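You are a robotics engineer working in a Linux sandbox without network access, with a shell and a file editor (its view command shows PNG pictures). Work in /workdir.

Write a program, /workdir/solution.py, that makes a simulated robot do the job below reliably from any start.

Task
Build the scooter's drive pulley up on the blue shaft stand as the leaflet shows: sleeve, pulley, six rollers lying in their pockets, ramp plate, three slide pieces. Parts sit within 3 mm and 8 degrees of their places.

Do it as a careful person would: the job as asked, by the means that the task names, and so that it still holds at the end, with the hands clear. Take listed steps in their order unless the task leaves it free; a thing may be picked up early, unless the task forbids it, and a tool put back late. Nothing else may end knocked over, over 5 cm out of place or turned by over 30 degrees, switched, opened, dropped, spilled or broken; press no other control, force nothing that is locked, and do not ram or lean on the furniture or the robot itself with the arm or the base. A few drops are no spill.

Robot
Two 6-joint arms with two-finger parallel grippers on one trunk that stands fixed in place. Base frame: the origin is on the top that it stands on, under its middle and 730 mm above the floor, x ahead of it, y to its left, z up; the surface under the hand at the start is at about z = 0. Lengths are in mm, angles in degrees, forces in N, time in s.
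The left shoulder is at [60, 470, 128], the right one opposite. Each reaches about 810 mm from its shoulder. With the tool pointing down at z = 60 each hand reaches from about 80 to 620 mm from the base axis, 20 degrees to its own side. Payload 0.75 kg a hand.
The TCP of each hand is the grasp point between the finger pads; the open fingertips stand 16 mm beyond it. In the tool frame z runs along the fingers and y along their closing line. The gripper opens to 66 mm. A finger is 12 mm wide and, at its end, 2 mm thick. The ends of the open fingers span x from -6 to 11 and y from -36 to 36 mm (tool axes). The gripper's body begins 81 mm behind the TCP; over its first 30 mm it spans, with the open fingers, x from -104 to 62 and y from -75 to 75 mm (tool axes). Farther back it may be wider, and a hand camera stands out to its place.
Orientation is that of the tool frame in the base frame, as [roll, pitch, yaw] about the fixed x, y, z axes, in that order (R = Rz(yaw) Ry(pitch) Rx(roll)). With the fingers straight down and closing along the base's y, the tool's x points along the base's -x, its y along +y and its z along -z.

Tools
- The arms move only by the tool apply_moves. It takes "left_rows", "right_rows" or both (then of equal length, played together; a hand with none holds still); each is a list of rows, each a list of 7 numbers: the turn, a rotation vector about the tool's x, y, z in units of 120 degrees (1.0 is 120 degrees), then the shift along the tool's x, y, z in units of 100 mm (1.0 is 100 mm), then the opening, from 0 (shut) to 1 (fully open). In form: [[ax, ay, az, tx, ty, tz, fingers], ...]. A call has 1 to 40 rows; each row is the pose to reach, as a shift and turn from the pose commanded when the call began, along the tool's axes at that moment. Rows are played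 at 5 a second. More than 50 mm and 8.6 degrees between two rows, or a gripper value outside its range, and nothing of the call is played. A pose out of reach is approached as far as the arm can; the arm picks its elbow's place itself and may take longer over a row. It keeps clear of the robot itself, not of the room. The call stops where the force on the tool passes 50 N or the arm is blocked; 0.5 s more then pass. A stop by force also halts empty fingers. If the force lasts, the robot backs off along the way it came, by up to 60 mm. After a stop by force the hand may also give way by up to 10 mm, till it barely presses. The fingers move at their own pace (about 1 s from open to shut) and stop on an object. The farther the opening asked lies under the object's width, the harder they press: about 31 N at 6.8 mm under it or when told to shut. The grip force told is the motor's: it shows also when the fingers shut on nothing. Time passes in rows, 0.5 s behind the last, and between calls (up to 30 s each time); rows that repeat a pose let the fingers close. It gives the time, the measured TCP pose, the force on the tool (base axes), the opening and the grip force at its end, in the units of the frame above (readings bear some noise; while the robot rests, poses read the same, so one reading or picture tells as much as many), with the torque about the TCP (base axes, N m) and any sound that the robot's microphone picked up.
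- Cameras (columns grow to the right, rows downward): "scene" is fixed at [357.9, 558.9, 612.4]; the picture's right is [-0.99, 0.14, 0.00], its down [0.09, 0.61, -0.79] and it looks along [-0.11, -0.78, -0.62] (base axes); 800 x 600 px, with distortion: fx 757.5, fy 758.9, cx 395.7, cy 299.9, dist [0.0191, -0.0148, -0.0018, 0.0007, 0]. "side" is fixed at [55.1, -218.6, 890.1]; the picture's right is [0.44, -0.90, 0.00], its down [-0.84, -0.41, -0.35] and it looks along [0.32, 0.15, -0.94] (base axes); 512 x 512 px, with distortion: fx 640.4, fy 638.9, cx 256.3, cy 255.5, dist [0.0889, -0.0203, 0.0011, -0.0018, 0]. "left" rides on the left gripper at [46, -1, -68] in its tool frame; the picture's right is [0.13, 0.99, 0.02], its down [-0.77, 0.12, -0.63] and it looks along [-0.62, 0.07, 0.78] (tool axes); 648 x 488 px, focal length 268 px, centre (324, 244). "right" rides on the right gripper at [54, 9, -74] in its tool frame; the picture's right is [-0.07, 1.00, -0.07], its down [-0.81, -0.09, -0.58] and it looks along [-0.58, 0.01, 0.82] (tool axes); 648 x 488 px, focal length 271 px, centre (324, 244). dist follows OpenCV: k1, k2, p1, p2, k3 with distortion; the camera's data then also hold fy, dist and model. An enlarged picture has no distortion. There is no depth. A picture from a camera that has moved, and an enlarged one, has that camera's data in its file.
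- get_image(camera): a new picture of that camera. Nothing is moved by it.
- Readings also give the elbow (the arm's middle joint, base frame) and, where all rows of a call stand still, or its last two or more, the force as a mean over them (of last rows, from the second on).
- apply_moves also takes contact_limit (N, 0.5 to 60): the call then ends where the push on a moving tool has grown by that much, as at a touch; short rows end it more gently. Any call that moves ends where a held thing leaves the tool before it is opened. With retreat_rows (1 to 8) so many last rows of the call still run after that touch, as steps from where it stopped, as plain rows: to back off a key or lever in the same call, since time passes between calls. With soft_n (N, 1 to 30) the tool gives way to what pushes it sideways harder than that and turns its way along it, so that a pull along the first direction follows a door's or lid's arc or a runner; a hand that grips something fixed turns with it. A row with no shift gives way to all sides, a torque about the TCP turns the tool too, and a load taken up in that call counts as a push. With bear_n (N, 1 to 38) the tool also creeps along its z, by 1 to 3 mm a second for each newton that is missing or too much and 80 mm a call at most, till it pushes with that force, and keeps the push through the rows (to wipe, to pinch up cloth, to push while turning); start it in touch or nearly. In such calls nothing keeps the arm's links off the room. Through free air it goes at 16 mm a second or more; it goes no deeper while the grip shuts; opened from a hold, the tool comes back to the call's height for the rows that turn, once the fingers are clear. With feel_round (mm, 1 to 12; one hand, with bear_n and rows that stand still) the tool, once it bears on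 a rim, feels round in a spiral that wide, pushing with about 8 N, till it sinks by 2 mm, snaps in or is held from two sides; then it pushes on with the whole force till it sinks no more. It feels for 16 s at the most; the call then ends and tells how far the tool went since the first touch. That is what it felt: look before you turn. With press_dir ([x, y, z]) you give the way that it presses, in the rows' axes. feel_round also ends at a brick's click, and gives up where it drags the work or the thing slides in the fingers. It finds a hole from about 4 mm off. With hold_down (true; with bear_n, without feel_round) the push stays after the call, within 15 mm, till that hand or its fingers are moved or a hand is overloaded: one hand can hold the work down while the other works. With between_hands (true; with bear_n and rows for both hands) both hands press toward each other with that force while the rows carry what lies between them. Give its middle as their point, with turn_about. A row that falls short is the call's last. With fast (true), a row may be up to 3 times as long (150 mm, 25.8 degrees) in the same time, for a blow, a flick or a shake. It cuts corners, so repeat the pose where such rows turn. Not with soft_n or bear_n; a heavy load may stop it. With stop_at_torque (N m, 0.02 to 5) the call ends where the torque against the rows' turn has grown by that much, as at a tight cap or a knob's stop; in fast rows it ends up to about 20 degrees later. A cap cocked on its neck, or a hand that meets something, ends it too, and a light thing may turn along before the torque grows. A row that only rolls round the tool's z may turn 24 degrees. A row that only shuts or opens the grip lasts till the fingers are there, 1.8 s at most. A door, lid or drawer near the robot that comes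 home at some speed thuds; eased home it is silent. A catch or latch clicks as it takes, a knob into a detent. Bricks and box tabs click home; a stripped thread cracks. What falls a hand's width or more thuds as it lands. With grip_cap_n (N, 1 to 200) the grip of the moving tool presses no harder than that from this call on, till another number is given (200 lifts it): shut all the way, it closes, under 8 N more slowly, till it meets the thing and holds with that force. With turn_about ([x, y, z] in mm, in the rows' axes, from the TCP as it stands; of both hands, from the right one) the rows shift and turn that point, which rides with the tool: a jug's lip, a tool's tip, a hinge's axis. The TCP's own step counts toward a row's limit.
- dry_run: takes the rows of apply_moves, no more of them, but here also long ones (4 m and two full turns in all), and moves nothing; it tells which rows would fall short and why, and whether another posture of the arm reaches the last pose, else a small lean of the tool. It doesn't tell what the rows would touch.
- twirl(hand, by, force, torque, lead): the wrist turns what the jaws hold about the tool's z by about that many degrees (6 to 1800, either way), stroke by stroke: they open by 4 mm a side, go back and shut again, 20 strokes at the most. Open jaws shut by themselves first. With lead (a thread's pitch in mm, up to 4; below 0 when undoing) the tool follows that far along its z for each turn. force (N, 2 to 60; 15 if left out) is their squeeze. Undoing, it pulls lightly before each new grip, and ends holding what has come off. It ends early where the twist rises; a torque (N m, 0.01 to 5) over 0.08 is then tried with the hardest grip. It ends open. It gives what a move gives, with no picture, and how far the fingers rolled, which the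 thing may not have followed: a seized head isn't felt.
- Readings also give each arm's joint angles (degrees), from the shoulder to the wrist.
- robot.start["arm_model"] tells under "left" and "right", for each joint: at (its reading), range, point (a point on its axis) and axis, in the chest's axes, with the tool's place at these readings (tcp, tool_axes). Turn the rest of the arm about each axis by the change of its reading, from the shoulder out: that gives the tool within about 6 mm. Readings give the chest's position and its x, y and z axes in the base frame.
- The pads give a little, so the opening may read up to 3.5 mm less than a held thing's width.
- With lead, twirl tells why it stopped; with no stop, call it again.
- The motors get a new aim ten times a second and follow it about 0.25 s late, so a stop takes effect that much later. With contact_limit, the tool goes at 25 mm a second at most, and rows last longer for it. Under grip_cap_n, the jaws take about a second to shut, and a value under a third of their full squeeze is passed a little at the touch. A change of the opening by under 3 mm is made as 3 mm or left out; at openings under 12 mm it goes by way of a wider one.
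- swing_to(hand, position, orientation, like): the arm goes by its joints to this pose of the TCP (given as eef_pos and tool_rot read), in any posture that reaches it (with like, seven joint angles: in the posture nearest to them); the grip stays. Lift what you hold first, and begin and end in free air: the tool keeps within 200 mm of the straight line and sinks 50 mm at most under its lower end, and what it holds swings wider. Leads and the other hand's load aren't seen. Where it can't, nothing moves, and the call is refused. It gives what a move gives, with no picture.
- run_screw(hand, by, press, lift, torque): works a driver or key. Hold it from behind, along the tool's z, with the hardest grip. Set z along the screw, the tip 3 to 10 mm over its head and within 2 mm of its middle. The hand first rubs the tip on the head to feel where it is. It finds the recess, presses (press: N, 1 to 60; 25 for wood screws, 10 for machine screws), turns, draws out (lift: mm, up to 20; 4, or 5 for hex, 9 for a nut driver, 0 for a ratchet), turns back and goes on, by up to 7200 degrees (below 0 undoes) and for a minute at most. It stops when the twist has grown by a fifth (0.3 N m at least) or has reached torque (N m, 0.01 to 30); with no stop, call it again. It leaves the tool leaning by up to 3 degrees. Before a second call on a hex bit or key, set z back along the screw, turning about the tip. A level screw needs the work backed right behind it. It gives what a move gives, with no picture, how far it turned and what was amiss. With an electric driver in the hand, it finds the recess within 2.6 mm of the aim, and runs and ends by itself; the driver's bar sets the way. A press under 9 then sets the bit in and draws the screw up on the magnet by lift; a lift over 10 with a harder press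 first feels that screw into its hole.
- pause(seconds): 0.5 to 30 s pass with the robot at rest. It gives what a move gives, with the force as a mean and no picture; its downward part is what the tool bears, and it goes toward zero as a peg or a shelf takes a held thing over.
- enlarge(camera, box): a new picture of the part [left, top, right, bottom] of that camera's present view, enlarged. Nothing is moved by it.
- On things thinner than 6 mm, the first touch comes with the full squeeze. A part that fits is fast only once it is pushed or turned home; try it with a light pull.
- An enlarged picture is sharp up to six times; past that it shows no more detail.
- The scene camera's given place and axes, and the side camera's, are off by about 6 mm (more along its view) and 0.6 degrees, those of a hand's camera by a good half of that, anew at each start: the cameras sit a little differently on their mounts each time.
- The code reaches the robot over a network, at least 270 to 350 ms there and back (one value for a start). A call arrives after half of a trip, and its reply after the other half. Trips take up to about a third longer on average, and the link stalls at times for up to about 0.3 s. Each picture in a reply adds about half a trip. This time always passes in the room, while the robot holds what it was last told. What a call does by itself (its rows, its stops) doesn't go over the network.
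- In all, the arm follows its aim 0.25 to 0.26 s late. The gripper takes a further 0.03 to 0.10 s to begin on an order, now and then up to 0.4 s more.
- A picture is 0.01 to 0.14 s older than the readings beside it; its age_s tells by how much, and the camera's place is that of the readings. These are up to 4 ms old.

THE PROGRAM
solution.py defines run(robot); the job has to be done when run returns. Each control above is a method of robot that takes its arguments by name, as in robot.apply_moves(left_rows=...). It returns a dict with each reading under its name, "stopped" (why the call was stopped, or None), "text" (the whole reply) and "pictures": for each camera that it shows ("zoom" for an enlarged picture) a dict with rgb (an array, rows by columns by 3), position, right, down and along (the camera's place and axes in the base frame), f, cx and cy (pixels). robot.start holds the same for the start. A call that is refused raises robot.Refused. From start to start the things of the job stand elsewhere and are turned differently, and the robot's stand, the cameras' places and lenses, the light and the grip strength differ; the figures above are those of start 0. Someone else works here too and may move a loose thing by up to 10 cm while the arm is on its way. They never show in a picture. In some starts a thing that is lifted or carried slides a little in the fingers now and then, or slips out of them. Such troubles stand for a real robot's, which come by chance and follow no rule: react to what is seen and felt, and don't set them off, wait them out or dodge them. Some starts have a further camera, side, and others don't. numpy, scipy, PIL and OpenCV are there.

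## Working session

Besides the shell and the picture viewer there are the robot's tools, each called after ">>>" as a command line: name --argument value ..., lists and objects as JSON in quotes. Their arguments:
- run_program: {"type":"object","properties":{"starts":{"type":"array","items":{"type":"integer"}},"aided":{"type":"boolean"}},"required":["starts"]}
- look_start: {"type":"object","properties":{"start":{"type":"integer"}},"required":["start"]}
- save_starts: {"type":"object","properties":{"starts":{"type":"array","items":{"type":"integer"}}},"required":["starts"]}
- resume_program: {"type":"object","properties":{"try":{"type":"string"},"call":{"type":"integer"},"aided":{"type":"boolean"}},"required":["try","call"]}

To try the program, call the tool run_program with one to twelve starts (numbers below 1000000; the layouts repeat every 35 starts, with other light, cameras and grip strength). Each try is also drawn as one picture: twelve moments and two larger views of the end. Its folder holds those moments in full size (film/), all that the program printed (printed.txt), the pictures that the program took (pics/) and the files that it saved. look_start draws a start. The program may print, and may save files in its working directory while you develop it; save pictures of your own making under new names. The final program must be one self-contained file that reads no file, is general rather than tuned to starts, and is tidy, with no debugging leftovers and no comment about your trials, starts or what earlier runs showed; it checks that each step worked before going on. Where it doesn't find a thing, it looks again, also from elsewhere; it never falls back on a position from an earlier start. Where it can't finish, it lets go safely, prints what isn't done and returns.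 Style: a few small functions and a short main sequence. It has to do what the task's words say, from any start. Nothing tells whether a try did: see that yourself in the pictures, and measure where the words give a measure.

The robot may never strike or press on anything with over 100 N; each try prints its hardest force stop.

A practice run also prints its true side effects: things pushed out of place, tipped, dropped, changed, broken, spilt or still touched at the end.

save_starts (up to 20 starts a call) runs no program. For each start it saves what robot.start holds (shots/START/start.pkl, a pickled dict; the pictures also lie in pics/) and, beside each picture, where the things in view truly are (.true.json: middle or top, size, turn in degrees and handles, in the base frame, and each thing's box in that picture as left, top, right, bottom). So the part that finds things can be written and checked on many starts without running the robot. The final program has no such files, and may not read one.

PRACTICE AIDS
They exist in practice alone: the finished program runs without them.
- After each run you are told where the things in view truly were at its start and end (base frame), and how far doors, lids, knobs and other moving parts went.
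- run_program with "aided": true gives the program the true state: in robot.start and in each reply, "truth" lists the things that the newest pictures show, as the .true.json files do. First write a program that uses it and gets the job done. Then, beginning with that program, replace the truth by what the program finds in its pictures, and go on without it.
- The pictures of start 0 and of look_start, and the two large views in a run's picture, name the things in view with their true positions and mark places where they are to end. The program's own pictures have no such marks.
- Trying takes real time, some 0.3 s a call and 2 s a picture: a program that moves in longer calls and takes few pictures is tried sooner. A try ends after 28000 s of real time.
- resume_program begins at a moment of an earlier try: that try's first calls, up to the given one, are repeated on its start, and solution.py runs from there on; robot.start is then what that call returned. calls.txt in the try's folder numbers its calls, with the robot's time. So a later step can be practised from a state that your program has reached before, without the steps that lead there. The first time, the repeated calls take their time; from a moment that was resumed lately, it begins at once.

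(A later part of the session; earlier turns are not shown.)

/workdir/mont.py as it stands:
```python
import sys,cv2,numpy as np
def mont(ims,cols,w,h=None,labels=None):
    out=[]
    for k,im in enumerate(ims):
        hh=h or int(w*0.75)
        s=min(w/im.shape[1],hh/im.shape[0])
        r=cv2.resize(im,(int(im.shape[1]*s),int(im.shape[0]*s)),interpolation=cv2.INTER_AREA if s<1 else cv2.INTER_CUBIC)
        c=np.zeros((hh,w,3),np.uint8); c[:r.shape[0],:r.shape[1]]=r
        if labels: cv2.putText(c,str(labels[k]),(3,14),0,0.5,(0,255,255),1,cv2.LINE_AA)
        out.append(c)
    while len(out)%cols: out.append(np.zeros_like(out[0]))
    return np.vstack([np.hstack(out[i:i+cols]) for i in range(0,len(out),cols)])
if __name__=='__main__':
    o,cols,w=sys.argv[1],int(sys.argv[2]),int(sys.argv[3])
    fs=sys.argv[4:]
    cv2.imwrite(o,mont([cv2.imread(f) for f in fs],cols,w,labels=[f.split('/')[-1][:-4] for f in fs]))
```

View /workdir/v/a.png

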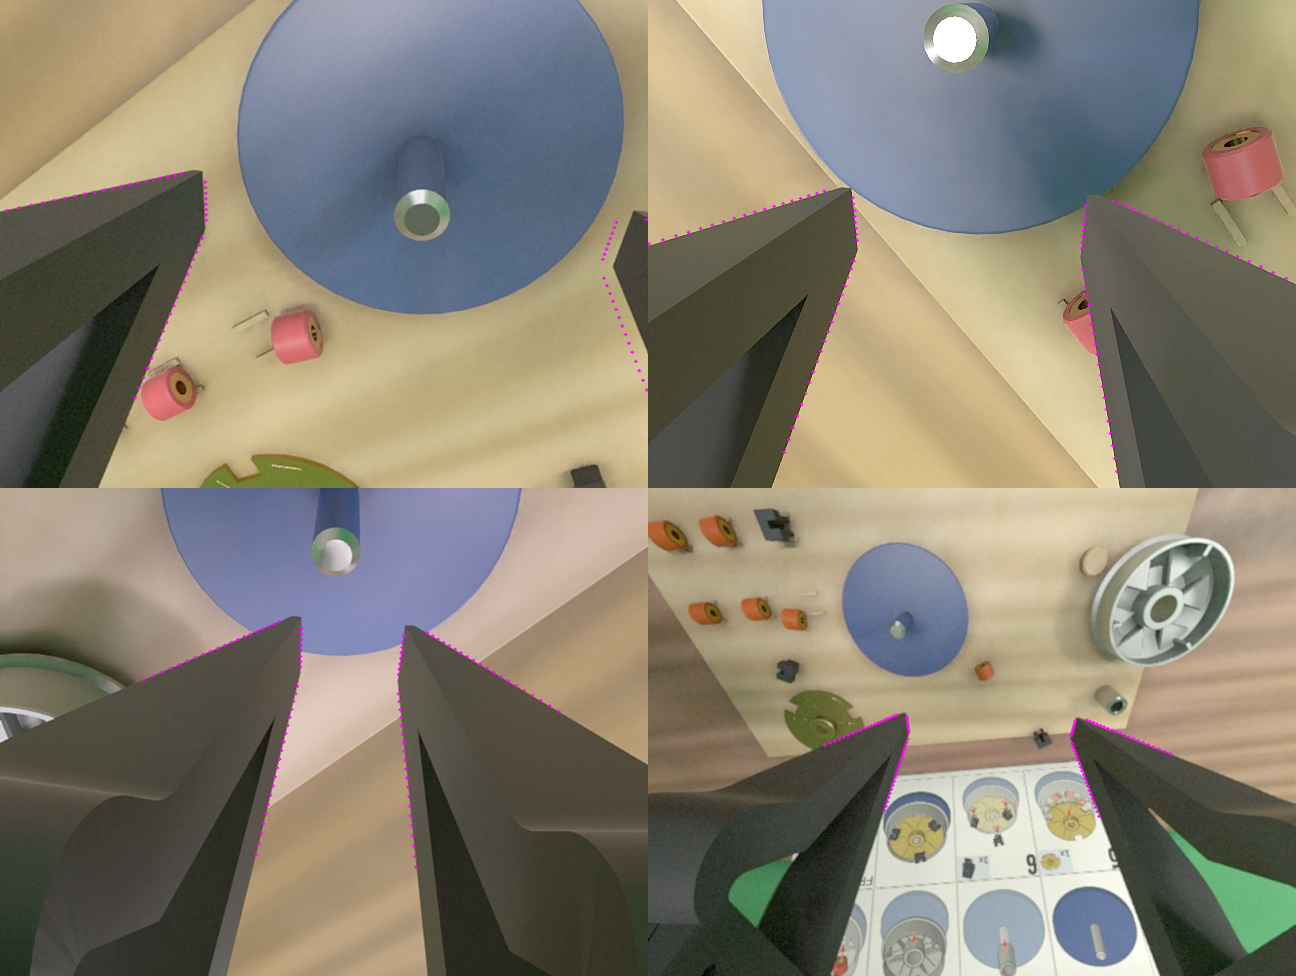

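```bash
cd /workdir && ls && cat src/a_base.py && cat geo.py && cat exp_arm.py && cat common.py
```

```text
common.py
exp_arm.py
explib.py
geo.py
kin.py
mont.py
pics
plot.py
runs
shots
solution.py
src
start0
v
"""Builds the scooter's drive pulley on the blue shaft stand.

The parts are found by fitting edge models to the hand cameras' pictures. The same fits
calibrate the soft arms, tell how a part sits in the fingers, and check each step.
Lengths are in mm, angles in degrees; poses are 4x4 matrices in the base frame.
"""
import itertools

import cv2
import numpy as np
from scipy.spatial.transform import Rotation

X, Y, Z = np.eye(3)


class Trouble(Exception):
    """A step did not work out."""


# ---------------------------------------------------------------- poses

def pose(at=(0, 0, 0), turn=(0, 0, 0)):
    """The pose at a point, turned by a rotation vector or a rotation matrix."""
    T = np.eye(4)
    T[:3, :3] = turn if np.ndim(turn) == 2 else cv2.Rodrigues(np.radians(np.array(turn, float)))[0]
    T[:3, 3] = at
    return T


def inverse(T):
    return pose(-T[:3, :3].T @ T[:3, 3], T[:3, :3].T)


def apply(T, points):
    return np.asarray(points) @ T[:3, :3].T + T[:3, 3]


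def nudged(T, shift=(0, 0, 0), turn=(0, 0, 0)):
    """T shifted, and turned about its own origin, in the outer axes."""
    return pose(T[:3, 3] + shift, pose(turn=turn)[:3, :3] @ T[:3, :3])


def gap(A, B):
    """The shift and turn (six numbers) that nudge A onto B."""
    return np.r_[B[:3, 3] - A[:3, 3], Rotation.from_matrix(B[:3, :3] @ A[:3, :3].T).as_rotvec(degrees=True)]


def length(v):
    return np.linalg.norm(v, axis=-1)


def unit(v):
    return v / (length(v)[..., None] + 1e-12)


def heading(v):
    return np.degrees(np.arctan2(v[1], v[0]))


def angle(a, b):
    return np.degrees(np.arccos(np.clip(unit(a) @ unit(b), -1, 1)))


def swing(a, b):
    """The shortest turn from direction a to direction b."""
    return unit(np.cross(a, b)) * angle(a, b)
# offline: parametric shapes and their fit
import sys,json; sys.path.insert(0,'/workdir')
exec(open('/workdir/src/a_base.py').read())
from mont import mont
def ring(r,z,n=None,a0=0,a1=360):
    a=np.radians(np.linspace(a0,a1,(n or 60)+1)); p=np.c_[r*np.cos(a),r*np.sin(a),np.full(len(a),z)]
    return np.stack([p[:-1],p[1:]],1)
def line(*c,n=6):
    p=np.vstack([np.linspace(a,b,n+3)[1:-1][None] for a,b in zip(c,c[1:])])
    return np.stack([p[:,:-1],p[:,1:]],2).reshape(-1,2,3)
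def mirror(*e): e=np.vstack(e); return np.vstack([e,e*[1,-1,1]])
def around(n,e,first=0): return np.vstack([apply(pose(turn=Z*(first+360*k/n)),e) for k in range(n)])
def sector(p,n,first=0):
    r=np.hypot(p[...,0],p[...,1]); s=2*np.pi/n; a=(np.arctan2(p[...,1],p[...,0])-np.radians(first)+s/2)%s-s/2
    return r,r*np.cos(a),np.abs(r*np.sin(a)),p[...,2]
class View:
    def __init__(s,f):
        c=json.load(open(f+'.json')); s.bgr=cv2.imread(f+'.png'); s.name=f
        s.T=pose(c['position'],Rotation.from_matrix(np.array([c['right'],c['down'],c['along']]).T).as_matrix()); s.T0=s.T.copy()
        s.f=c['f']; s.c=np.array([c['cx'],c['cy']])
        s.img=cv2.GaussianBlur(np.sqrt(s.bgr.astype(np.float32)+8)*16,(0,0),0.8)
    def proj(s,P):
        q=(P-s.T[:3,3])@s.T[:3,:3]; return s.c+s.f*q[...,:2]/q[...,2:]
def limbs(L,eye):
    out=[np.zeros((0,2,3))]
    for r,z0,z1 in L:
        d=np.hypot(*eye[:2]); b=np.arccos(min(1,r/d))
        for a in np.arctan2(eye[1],eye[0])+np.array([-b,b]):
            out.append(line([r*np.cos(a),r*np.sin(a),z0],[r*np.cos(a),r*np.sin(a),z1],n=12))
    return np.vstack(out)
def visible(E,inside,eye):
    P=E.mean(1); t=np.r_[np.arange(0.8,8,.4),np.arange(8,130,1.)]
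    return ~inside(P[:,None]+unit(eye-P)[:,None]*t[:,None]).any(1)
def search(v,u,n,R):
    t=np.arange(-R-1,R+2); tg=n[:,::-1]*[1,-1]
    pr=sum(cv2.remap(v.img,(u[:,None]+n[:,None]*t[:,None]+k*tg[:,None]).astype(np.float32),None,cv2.INTER_LINEAR,borderMode=cv2.BORDER_REPLICATE) for k in(-2,0,2))/3
    g=length(pr[:,2:]-pr[:,:-2])/2; t=t[1:-1]
    pk=(g[:,1:-1]>g[:,:-2])&(g[:,1:-1]>=g[:,2:])&(g[:,1:-1]>2.5)
    off=t[1:-1]+0.5*(g[:,:-2]-g[:,2:])/np.minimum(g[:,:-2]-2*g[:,1:-1]+g[:,2:],-1e-6)*pk
    sc=np.where(pk,np.sqrt(g[:,1:-1])*np.exp(-.5*(off/(R*.6))**2),0); k=sc.argmax(1); i=np.arange(len(u))
    return off[i,k],sc[i,k]>0
def fit(make,par,free,obs,s=0.98,sched=(14,10,8,6,5,4,3,3,2,2),nfix=2,rs=0.6):
    """obs: list of [view,T]; every observation has its own translation and a tight prior on its turn and depth"""
    T0=[o[1].copy() for o in obs]; p0=dict(par)
    def pts(par,v,T):
        E,L,ins=make(type('P',(),par)); eye=apply(inverse(T),v.T[:3,3])/s
        E=np.vstack([E,limbs(L,eye)]); return E,ins,eye,v.proj(apply(T,E*s))
    for it,R in enumerate(sched):
        fr=free if it>=nfix else []; N=len(fr)+6*len(obs); H=np.zeros((N,N)); b=np.zeros(N); rms=[]
        for k,(v,T) in enumerate(obs):
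            E,ins,eye,U=pts(par,v,T); u=U.mean(1); n=unit(U[:,1]-U[:,0])[:,::-1]*[1,-1]
            ok=visible(E,ins,eye)&(u>3).all(1)&(u<np.array(v.bgr.shape[1::-1])-4).all(1)
            d,f=search(v,u,n,R); w=(ok&f)/(1+(d/(R*.35))**2); Jm=np.zeros((len(u),N))
            for j,name in enumerate(fr): Jm[:,j]=((pts({**par,name:par[name]+.01},v,T)[3].mean(1)-u)*n).sum(1)/.01
            o=len(fr)+6*k
            for j,e in enumerate(np.eye(6)*.01): Jm[:,o+j]=((v.proj(apply(nudged(T,e[:3],e[3:]),E*s)).mean(1)-u)*n).sum(1)/.01
            H+=Jm.T@(Jm*w[:,None])/30; b+=Jm.T@(w*d)/30
            ray=unit(T[:3,3]-v.T[:3,3]); W=np.zeros((6,6)); W[:3,:3]=np.outer(ray,ray)/2**2+np.eye(3)*1e-4; W[3:,3:]=np.diag([1/rs**2,1/rs**2,1/25])
            H[o:o+6,o:o+6]+=W; b[o:o+6]+=W@gap(T,T0[k]); rms.append(round(float((abs(d[ok&f])<1).sum()/ok.sum()),2))
        for j,name in enumerate(fr): H[j,j]+=.1; b[j]+=.1*(p0[name]-par[name])
        x=np.linalg.solve(H,b)
        for j,name in enumerate(fr): par[name]+=x[j]
        for k,o in enumerate(obs): e=x[len(fr)+6*k:][:6]; o[1]=nudged(o[1],e[:3],e[3:])
    if sched: print({k:round(float(v),2) for k,v in par.items()},rms,[np.round(gap(a,o[1]),1).tolist() for a,o in zip(T0,obs)])
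    ims=[]
    for v,T in obs:
        E,ins,eye,U=pts(par,v,T); ok=visible(E,ins,eye); u=U.mean(1)
        lo=np.maximum(u.min(0)-12,0).astype(int); hi=(u.max(0)+12).astype(int); im=(255*(v.bgr[lo[1]:hi[1],lo[0]:hi[0]]/255)**.7).astype(np.uint8); z=900/max(im.shape[:2])
        im=cv2.resize(im,None,fx=z,fy=z,interpolation=cv2.INTER_CUBIC)
        for p in (u[ok]-lo+.5)*z-.5: cv2.circle(im,tuple((p*16).astype(int).tolist()),24,(255,0,255),-1,cv2.LINE_AA,4)
        ims.append(im)
    return ims
def at(v,T,body,px,s=.98):
    """shift T so that the body point falls on a pixel"""
    P=apply(T,np.array(body)*s); q=apply(inverse(v.T),P); q2=np.r_[(np.array(px)-v.c)/v.f,1]*q[2]
    return [v,nudged(T,apply(v.T,q2)-P)]
def pulley(p):
    E=np.vstack([ring(57.5,p.zf,90),ring(57.5,p.zf0,90),ring(p.ro,p.zf,90),ring(p.ro,p.zt,90),ring(p.ri,p.zti,90),ring(p.ri,p.zi,90),ring(p.rb,p.zh),ring(p.rh-p.ch,p.zh),ring(p.rh,p.zh-p.ch),
      around(3,np.vstack([mirror(line([p.rr,p.wr,p.zw],[p.rr,p.wr,p.zr],[p.ri,p.wr,p.zr]))])),
      around(6,np.vstack([mirror(line([p.rh,p.wp2,p.zw],[p.rt-2,p.wp2,p.zw]),line([p.rh,p.wp,p.zw2],[p.rt-6,p.wp,p.zw2]),line([p.rh,p.wp,p.zp],[p.rp-2,p.wp,p.zp])),ring(p.rp,p.zp,6,-13,13),ring(p.rh,p.zp,6,-24,24)]),30)])
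    def ins(q):
        r,a,b,z=sector(q,6,30); _,a3,b3,_=sector(q,3)
        top=np.select([r<p.rb,r<p.rh,(b3<p.wr)&(a3>p.rr)&(r<p.ri),(r<p.ri)&(b<p.wp+.4),r<p.ri,r<p.ro,r<57.5],[-1,p.zh-.8,p.zr,np.interp(r,[p.rp,p.rt],[p.zp,p.zw]),p.zw-1,p.zt,p.zf],-1)
        return (z<top)&(z>np.interp(r,[18,57.5],[0,p.zf0]))
    return E,[(p.ro,p.zf,43),(p.rh,p.zw,p.zh-1)],ins
def plate(p):
    h=np.degrees(np.arcsin(p.w/48.5)); x=48.5*np.cos(np.radians(h))
    E=np.vstack([around(3,np.vstack([ring(48.5,z,30,h,120-h),line([x,p.w,z],[p.rn,p.w,z],[p.rn,-p.w,z],[x,-p.w,z])])) for z in (0,p.t)]+[ring(p.rb,p.h),ring(p.rb,0),ring(p.r-p.c,p.h),ring(p.r,p.h-p.c),ring(p.r,p.t)])
    def ins(q):
        r,a,b,z=sector(q,3); return (z>0)&(r>p.rb)&(((r<p.r)&(z<p.h-.7))|((r<48.5)&(z<p.t)&((a<p.rn)|(b>p.w))))
    return E,[(p.r,p.t,12)],ins
def stand(p):
    E=np.vstack([ring(62,p.z0,90),ring(p.r1,p.t,90),ring(p.r,p.t+.3,30),ring(p.r,p.zc,30),ring(p.rt,64,30)])
    def ins(q):
        r,a,b,z=sector(q,3); return (z>0)&(((r<62)&(z<p.t-.7))|((z<64)&(r<np.interp(z,[p.zc,64],[p.r,p.rt])-.1)))
    return E,[(p.r,p.t,p.zc)],ins
def sleeve(p):
    E=np.vstack([ring(12,p.z0),ring(12,p.zc),ring(p.rt,36),ring(p.rb,36)])
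    def ins(q):
        r,a,b,z=sector(q,3); return (z>0)&(z<36)&(r>p.rb)&(r<np.interp(z,[p.zc,36],[12,p.rt])-.1)
    return E,[(12,0,p.zc)],ins
def slide(p):
    def prism(x0,w,z0,z1):
        c=[(x0,0),(x0,w),(p.x1,w),(p.x1,p.ws),(p.xs,p.ws),(p.xs,0)]
        return mirror(*[line(*[(*a,z) for a in c]) for z in(z0,z1)],*[line((*a,z0),(*a,z1)) for a in c[1:-1]])
    def ins(q):
        x,y,z=q[...,0],abs(q[...,1]),q[...,2]
        return (x<p.x1)&((x<p.xs)|(y>p.ws))&(z>0)&(z<p.h)&np.where(z>p.zh,(x>-p.x1)&(y<p.w),(x>p.xl)&(y<p.wl))
    return np.vstack([prism(-p.x1,p.w,p.zh,p.h),prism(p.xl,p.wl,0,p.zh)]),[],ins
import pickle,time
UPPER, FORE, HAND, CRANK = 305.94, 300.0, 199.8, 11.31
def shoulder(side): return np.array([60.0, 470.0 if side == 'left' else -470.0, 128.0])
def forward(side, q):
    T = pose(shoulder(side), Z * q[0]) @ pose(turn=Y * (q[1] + CRANK)) @ pose(Z * UPPER, Y * (q[2] - CRANK))
    return T @ pose(Z * FORE, Z * q[3]) @ pose(turn=Y * q[4]) @ pose(Z * HAND, Z * q[5])
def joints(side, T):
    w = T[:3, 3] - HAND * T[:3, 2] - shoulder(side)
    bend = np.arccos(np.clip((w @ w - UPPER ** 2 - FORE ** 2) / (2 * UPPER * FORE), -1, 1))
    lift = np.arctan2(length(w[:2]), w[2]) - np.arctan2(FORE * np.sin(bend), UPPER + FORE * np.cos(bend))
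    q = [heading(w), np.degrees(lift) - CRANK, np.degrees(bend) + CRANK]
    R = (pose(turn=Z * q[0]) @ pose(turn=Y * (q[1] + q[2])))[:3, :3].T @ T[:3, :3]
    return np.array(q + [heading(R[:, 2]), angle(R[:, 2], Z), heading([-R[2, 0], R[2, 1]])])
def ok(q): return q[2]>32 and 15<q[4]<122 and abs(q[5])<170 and q[1]<68
LOG=[]
class Arm:
    def __init__(s,robot,side):
        s.robot,s.side=robot,side; s.read(robot.start); s.cmd=s.T.copy(); s.open=1
        s.lag=np.array([[-.28,-.45,-.55,-.3,-.05,-.33],[.28,.95,.9,.3,.3,.33]])  # rising, falling
    def read(s,r):
        s.r=r; s.T=pose(r[s.side+'_eef_pos'],Rotation.from_euler('xyz',r[s.side+'_tool_rot'],degrees=True).as_matrix()); s.q=joints(s.side,s.T)
    def play(s,qs,hold=1,tag=''):
        at=s.q.copy(); aim=joints(s.side,s.cmd); way=np.zeros(6); rows=[]
        for q in qs:
            go=abs(q-at)>0.04; way[go]=np.sign(q-at)[go]; at[go]=q[go]
            aim[go]=(q-np.where(way>0,*s.lag))[go]
            T=forward(s.side,aim); d=gap(np.eye(4),inverse(s.cmd)@T); rows.append([*(d[3:]/120).tolist(),*(d[:3]/100).tolist(),s.open])
        q0=s.q
        s.read(s.robot.apply_moves(**{s.side+'_rows':rows+rows[-1:]*hold})); s.cmd=T
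        lag=s.q-aim
        for j in np.flatnonzero(way):
            k=int(way[j]<0)
            s.lag[k,j]+=0.7*(lag[j]-s.lag[k,j])
        LOG.append(dict(tag=tag,side=s.side,q0=q0,q=s.q,want=qs[-1],aim=aim,way=way,T=s.T,F=s.r[s.side+'_force'],M=s.r[s.side+'_ft_torque'],qr=s.r[s.side+'_joint angles'],stop=s.r['stopped']))
    def go(s,T,step=30,tag='go'):
        a,b=s.q,joints(s.side,T)
        n=int(max(2,length(T[:3,3]-s.T[:3,3])/step*1.5,(abs(b-a)[[0,3,4]].max()+abs(b-a)[5])/8*1.5))+1
        qs=[a+(b-a)*(.5-.5*np.cos(np.pi*k/n)) for k in range(1,n+1)]
        for i in range(0,n,38): s.play(qs[i:i+38],tag=tag)
    def settle(s,T,n=3):
        e=[gap(s.T,T)[:3].round(1)]
        for i in range(n):
            q=joints(s.side,T)
            keep=abs(q-s.q)<[.15,.12,.15,0,0,.2]; q[keep]=s.q[keep]
            p=forward(s.side,q)[:2,3]; J=np.array([forward(s.side,q+d)[:2,3]-p for d in np.eye(6)[3:5]]).T
            q[3:5]+=np.linalg.solve(J,T[:2,3]-p)
            s.play([q],tag='settle'); e.append(gap(s.T,T)[:3].round(1))
        print(s.side,*e,gap(s.T,T)[3:].round(1))
    def pic(s,box=None):
        r=s.robot.get_image(camera=s.side) if box is None else s.robot.enlarge(camera=s.side,box=box)
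        LOG.append(dict(tag='pic',side=s.side,q=s.q,T=s.T,w=s.r[s.side+'_gripper_width'],aim=joints(s.side,s.cmd),pic=list(r['pictures'].values())[0],zoom=box is not None))
def down(at,yaw,lean=0,roll=0): return pose(at,Z*yaw)@pose(turn=Y*(180+lean))@pose(turn=X*roll)
import pickle,json,glob,os
import numpy as np
def truth(i):
    T={}
    for f in glob.glob(f'/workdir/shots/{i}/pics/*.true.json'):
        for t in json.load(open(f))['things']:
            T[(t['name'],tuple(t.get('centre',t.get('top'))))]=t
    return [T[k] for k in sorted(T)]
def start(i): return pickle.load(open(f'/workdir/shots/{i}/start.pkl','rb'))
def ids(): return sorted(int(d) for d in os.listdir('/workdir/shots'))
```

View /workdir/start0/pics/000_scene.png

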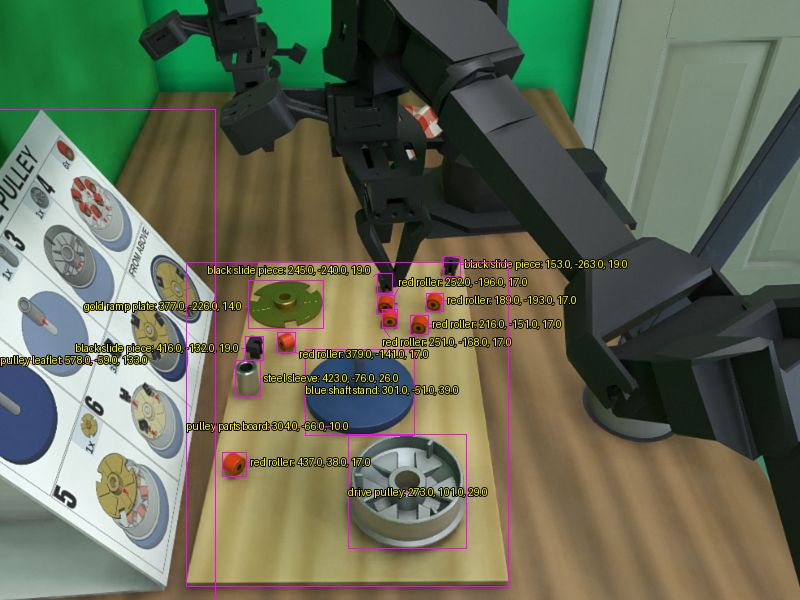

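```bash
cd /workdir && cat /tmp/f.py; cat mont.py; ls runs; ls runs/006_start9 runs/006_start9/pics | head -40; cat solution.py | tail -40; cat shots/0/pics/*left.true.json | head -60
```

```text
import sys; sys.path.insert(0,'/workdir')
from geo import *; from common import *
class PV(View):
    def __init__(s,c,tool,w):
        s.bgr=c['rgb'][...,::-1].copy(); s.w=w
        s.T=inverse(tool)@pose(c['position'],Rotation.from_matrix(np.array([c['right'],c['down'],c['along']]).T).as_matrix()); s.T0=s.T.copy()
        s.f=c['f']; s.c=np.array([c['cx'],c['cy']])-.5
        s.img=cv2.GaussianBlur(np.sqrt(s.bgr.astype(np.float32)+8)*16,(0,0),0.8)
G=[]
for s in (9,15):
    L=pickle.load(open(f'runs/006_start{s}/log.pkl','rb'))
    for side in('left','right'): G.append([PV(l['pic'],l['T'],l['w']) for l in L if l['tag']=='pic' and l['zoom'] and l['side']==side]+[PV(l['pic'],l['T'],l['w']) for l in L if l['tag']=='pic' and not l['zoom'] and l['side']==side][:2])
for i in ids():
    S=start(i)
    for h in('left','right'): G.append([PV(S['pictures'][h],pose(S[h+'_eef_pos'],Rotation.from_euler('xyz',S[h+'_tool_rot'],degrees=True).as_matrix()),S[h+'_gripper_width'])])
names='xa xb z y0 t sx sy cx cy dx sa'.split()
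p=np.array([6,-6,16,-.5,2,.47,.42,.47,.06,0,.47])
def model(p,w):
    xa,xb,z,y0,t,sx,sy,cx,cy,dx,sa=p; y=w/2+y0; h=32
    e=np.vstack([line([xa+sx*h,y+t+sy*h,z-h],[xa,y+t,z],n=20),line([xa,y,z],[xb,y,z],n=8),line([xb,y,z],[xb-cx*h,y+cy*h,z-h],n=20)])
    return np.vstack([e+[dx,0,0],(e*[1,-1,1]-[dx,0,0])[:,::-1]])
def srch(v,u,n,R):
    t=np.arange(-R-2,R+3); pr=cv2.remap(v.img,(u[:,None]+n[:,None]*t[:,None]).astype(np.float32),None,cv2.INTER_LINEAR,borderMode=cv2.BORDER_REPLICATE).mean(2)
    pr=pr**2/256; g=(pr[:,2:]-pr[:,:-2])/2; t=t[1:-1]
    pk=(g[:,1:-1]>g[:,:-2])&(g[:,1:-1]>=g[:,2:])&(g[:,1:-1]>3)
    off=t[1:-1]+0.5*(g[:,:-2]-g[:,2:])/np.minimum(g[:,:-2]-2*g[:,1:-1]+g[:,2:],-1e-6)*pk
    sc=np.where(pk,g[:,1:-1]/pr[:,:-4],0); k=sc.argmax(1); i=np.arange(len(u)); return off[i,k],sc[i,k]>0
D=np.zeros((len(G),6))
for it,R in enumerate([25,25,15,10,8,6,4,3,3,2,2]):
    N=len(p)+6*len(G);H=np.zeros((N,N));b=np.zeros(N);rs=[]
    for k,g in enumerate(G):
        idx=np.r_[np.arange(len(p)),len(p)+6*k+np.arange(6)]
        for v in g:
            def U(x): v.T=nudged(v.T0,x[-6:-3],x[-3:]); return v.proj(model(x[:-6],v.w))
            x=np.r_[p,D[k]];u0=U(x);u=u0.mean(1);n=unit(u0[:,1]-u0[:,0])[:,::-1]*[-1,1]
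            d,f=srch(v,u,n,int(R*(v.f/300 if it<4 else 1))); f&=(u>2).all(1)&(u<[645,485]).all(1); w=f/(1+(d/(R*.35))**2)/3; rs+=list(d[f])
            J=np.array([((U(x+e).mean(1)-u)*n).sum(1)/.01 for e in np.eye(len(x))*.01]).T
            H[np.ix_(idx,idx)]+=J.T@(J*w[:,None]);b[idx]+=J.T@(w*d)
        W=np.r_[[1/2**2]*3,[1/.2**2]*3];H[idx[-6:],idx[-6:]]+=W;b[idx[-6:]]-=W*D[k]
    H[range(len(p)),range(len(p))]+=1e9 if it<2 else 1
    x=np.linalg.solve(H,b);p+=x[:len(p)];D+=x[len(p):].reshape(-1,6)
print(dict(zip(names,p.round(3).tolist())),np.median(np.abs(rs)),D.mean(0).round(2),D.std(0).round(2),abs(D).max(0).round(2));print(D[:4].round(2),D[[4+18,4+19,4+30,4+31]].round(2),sep='\n')
ims=[]
for k,j in((0,0),(1,1),(2,2),(8,0)):
    v=G[k][j];v.T=nudged(v.T0,D[k,:3],D[k,3:]);im=(255*(v.bgr/255)**.6).astype(np.uint8)
    for q in v.proj(model(p,v.w)).mean(1): cv2.circle(im,tuple((q*16).astype(int).tolist()),16,(255,0,255),-1,cv2.LINE_AA,4)
    ims.append(im)
cv2.imwrite('v/a.png',mont(ims,2,648,488))
import sys,cv2,numpy as np
def mont(ims,cols,w,h=None,labels=None):
    out=[]
    for k,im in enumerate(ims):
        hh=h or int(w*0.75)
        s=min(w/im.shape[1],hh/im.shape[0])
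        r=cv2.resize(im,(int(im.shape[1]*s),int(im.shape[0]*s)),interpolation=cv2.INTER_AREA if s<1 else cv2.INTER_CUBIC)
        c=np.zeros((hh,w,3),np.uint8); c[:r.shape[0],:r.shape[1]]=r
        if labels: cv2.putText(c,str(labels[k]),(3,14),0,0.5,(0,255,255),1,cv2.LINE_AA)
        out.append(c)
    while len(out)%cols: out.append(np.zeros_like(out[0]))
    return np.vstack([np.hstack(out[i:i+cols]) for i in range(0,len(out),cols)])
if __name__=='__main__':
    o,cols,w=sys.argv[1],int(sys.argv[2]),int(sys.argv[3])
    fs=sys.argv[4:]
    cv2.imwrite(o,mont([cv2.imread(f) for f in fs],cols,w,labels=[f.split('/')[-1][:-4] for f in fs]))
003_start0
004_start0
005_start0
006_start15
006_start50
006_start9
007_start15
008_start0
008_start15
008_start9
009_start15
runs/006_start9:
calls.txt
film
film.png
log.pkl
pics
printed.txt
solution.py

runs/006_start9/pics:
000_left.json
000_left.png
000_right.json
000_right.png
000_scene.json
000_scene.png
000_side.json
000_side.png
007_left.json
007_left.png
012_left.json
012_left.png
020_left.json
020_left.png
025_left.json
025_left.png
033_left.json
033_left.png
038_left.json
038_left.png
044_left.json
044_left.png
049_left.json
049_left.png
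055_left.json
055_left.png
058_zoom.json
058_zoom.png
060_zoom.json
060_zoom.png
    def go(s,T,step=30,tag='go'):
        a,b=s.q,joints(s.side,T)
        n=int(max(2,length(T[:3,3]-s.T[:3,3])/step*1.5,(abs(b-a)[[0,3,4]].max()+abs(b-a)[5])/8*1.5))+1
        qs=[a+(b-a)*(.5-.5*np.cos(np.pi*k/n)) for k in range(1,n+1)]
        for i in range(0,n,38): s.play(qs[i:i+38],tag=tag)
    def settle(s,T,n=3):
        e=[gap(s.T,T)[:3].round(1)]
        for i in range(n):
            q=joints(s.side,T)
            keep=abs(q-s.q)<[.15,.12,.15,0,0,.2]; q[keep]=s.q[keep]
            p=forward(s.side,q)[:2,3]; J=np.array([forward(s.side,q+d)[:2,3]-p for d in np.eye(6)[3:5]]).T
            q[3:5]+=np.linalg.solve(J,T[:2,3]-p)
            s.play([q],tag='settle'); e.append(gap(s.T,T)[:3].round(1))
        print(s.side,*e,gap(s.T,T)[3:].round(1))
    def pic(s,box=None):
        r=s.robot.get_image(camera=s.side) if box is None else s.robot.enlarge(camera=s.side,box=box)
        LOG.append(dict(tag='pic',side=s.side,q=s.q,T=s.T,w=s.r[s.side+'_gripper_width'],aim=joints(s.side,s.cmd),pic=list(r['pictures'].values())[0],zoom=box is not None))
def down(at,yaw,lean=0,roll=0): return pose(at,Z*yaw)@pose(turn=Y*(180+lean))@pose(turn=X*roll)
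def raw(A,aims,tag):
    rows=[]
    for aim in aims:
        T=forward(A.side,aim); d=gap(np.eye(4),inverse(A.cmd)@T); rows.append([*(d[3:]/120).tolist(),*(d[:3]/100).tolist(),A.open])
    A.read(A.robot.apply_moves(**{A.side+'_rows':rows})); A.cmd=T
    LOG.append(dict(tag=tag,q=A.q,aim=aim.copy(),T=A.T,F=A.r[A.side+'_force'],qr=A.r[A.side+'_joint angles']))

def cart(A,ds,tag,**kw):
    rows=[[0,0,0,*(A.cmd[:3,:3].T@d/100).tolist(),1] for d in ds]
    A.read(A.robot.apply_moves(**{A.side+'_rows':rows},**kw)); A.cmd=nudged(A.cmd,ds[-1])
    LOG.append(dict(tag=tag,q=A.q,aim=joints(A.side,A.cmd),T=A.T,F=A.r[A.side+'_force'],qr=A.r[A.side+'_joint angles'],t=A.r['time']))

def run(robot):
    A=Arm(robot,'left')
    A.go(down([300,20,125],180)); a=joints('left',A.cmd)
    for j,st,n in ((5,.1,30),(4,.06,50),(3,.06,40),(0,.03,40)):
        a[j]+=1; raw(A,[a],'pre')
        for d in range(n):
            a[j]+=st; raw(A,[a],'ramp%d'%j)
    cart(A,[-Z*k for k in range(1,25,3)],'pre')
    for d in range(40): cart(A,[-Z*.2],'z')
    pickle.dump(LOG,open('log.pkl','wb'))
{"time_s": 0.0, "things": [{"name": "blue shaft stand", "centre": [301.0, -51.0, 39.0], "size": [122.0, 122.0, 63.0], "yaw": -99.0, "tilt": 0, "foot_top_z": [8.0, 71.0], "box": [150, 4, 278, 145]}, {"name": "steel sleeve", "centre": [423.0, -76.0, 26.0], "size": [24.0, 24.0, 35.0], "yaw": 135.0, "tilt": 0, "foot_top_z": [8.0, 43.0], "box": [210, 188, 219, 206]}, {"name": "drive pulley", "centre": [273.0, 101.0, 29.0], "size": [113.0, 113.0, 43.0], "yaw": 112.0, "tilt": 0, "foot_top_z": [8.0, 51.0], "box": [313, 0, 433, 137]}, {"name": "gold ramp plate", "centre": [377.0, -226.0, 14.0], "size": [94.0, 95.0, 13.0], "yaw": 96.0, "tilt": 0, "foot_top_z": [8.0, 21.0], "box": [16, 91, 116, 168]}, {"name": "red roller",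 "centre": [251.0, -168.0, 17.0], "size": [19.0, 19.0, 15.0], "yaw": 172.0, "tilt": 90, "foot_top_z": [8.0, 27.0], "box": [53, 0, 85, 15]}, {"name": "red roller", "centre": [252.0, -196.0, 17.0], "size": [19.0, 19.0, 15.0], "yaw": 166.0, "tilt": 90, "foot_top_z": [8.0, 27.0], "box": [20, 0, 51, 11]}, {"name": "red roller", "centre": [437.0, 38.0, 17.0], "size": [19.0, 19.0, 15.0], "yaw": 47.0, "tilt": 90, "foot_top_z": [8.0, 27.0], "box": [287, 200, 304, 217]}, {"name": "red roller", "centre": [216.0, -151.0, 17.0], "size": [19.0, 19.0, 15.0], "yaw": 159.0, "tilt": 90, "foot_top_z": [8.0, 27.0]}, {"name": "red roller", "centre": [189.0, -193.0, 17.0], "size": [19.0, 19.0, 15.0], "yaw": 157.0, "tilt": 90, "foot_top_z": [8.0, 27.0]}, {"name": "red roller", "centre": [379.0, -141.0, 17.0], "size": [19.0, 19.0, 15.0], "yaw": -61.0, "tilt": 90, "foot_top_z": [8.0, 27.0], "box": [132, 141, 156, 158]}, {"name": "black slide piece", "centre": [416.0, -132.0, 19.0], "size": [15.0, 20.0, 23.0], "yaw": 161.0, "tilt": 0, "foot_top_z": [8.0, 30.0]}, {"name": "black slide piece", "centre": [245.0, -240.0, 19.0], "size": [15.0, 20.0, 23.0], "yaw": 98.0, "tilt": 0, "foot_top_z": [8.0, 30.0]}, {"name": "black slide piece", "centre": [153.0, -263.0, 19.0], "size": [15.0, 20.0, 23.0], "yaw": 65.0, "tilt": 0, "foot_top_z": [8.0, 30.0]}, {"name": "pulley parts board", "centre": [304.0, -66.0, 10.0], "size": [490.0, 284.0, 20.0], "yaw": -98.0, "tilt": 0, "foot_top_z": [0.0, 20.0], "box": [0, 0, 483, 235]}, {"name": "pulley leaflet", "centre": [578.0, -59.0, 133.0], "size": [420.0, 193.0, 265.0], "yaw": -94.0, "tilt": 0, "foot_top_z": [0.0, 265.0], "box": [0, 220, 370, 484]}]}
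```

```bash
cd /workdir && python3 - <<'E'
import pickle,cv2
from mont import mont
L=pickle.load(open('runs/006_start9/log.pkl','rb'))
P=[e for e in L if e['tag']=='pic']
print(len(P),P[0]['pic'].keys())
cv2.imwrite('v/a.png',mont([e['pic']['rgb'][...,::-1].copy() for e in P][:20],5,400,300,[str(i) for i in range(20)]))
E
```

```text
38 dict_keys(['position', 'right', 'down', 'along', 'f', 'cx', 'cy', 'age_s', 'rgb'])
```

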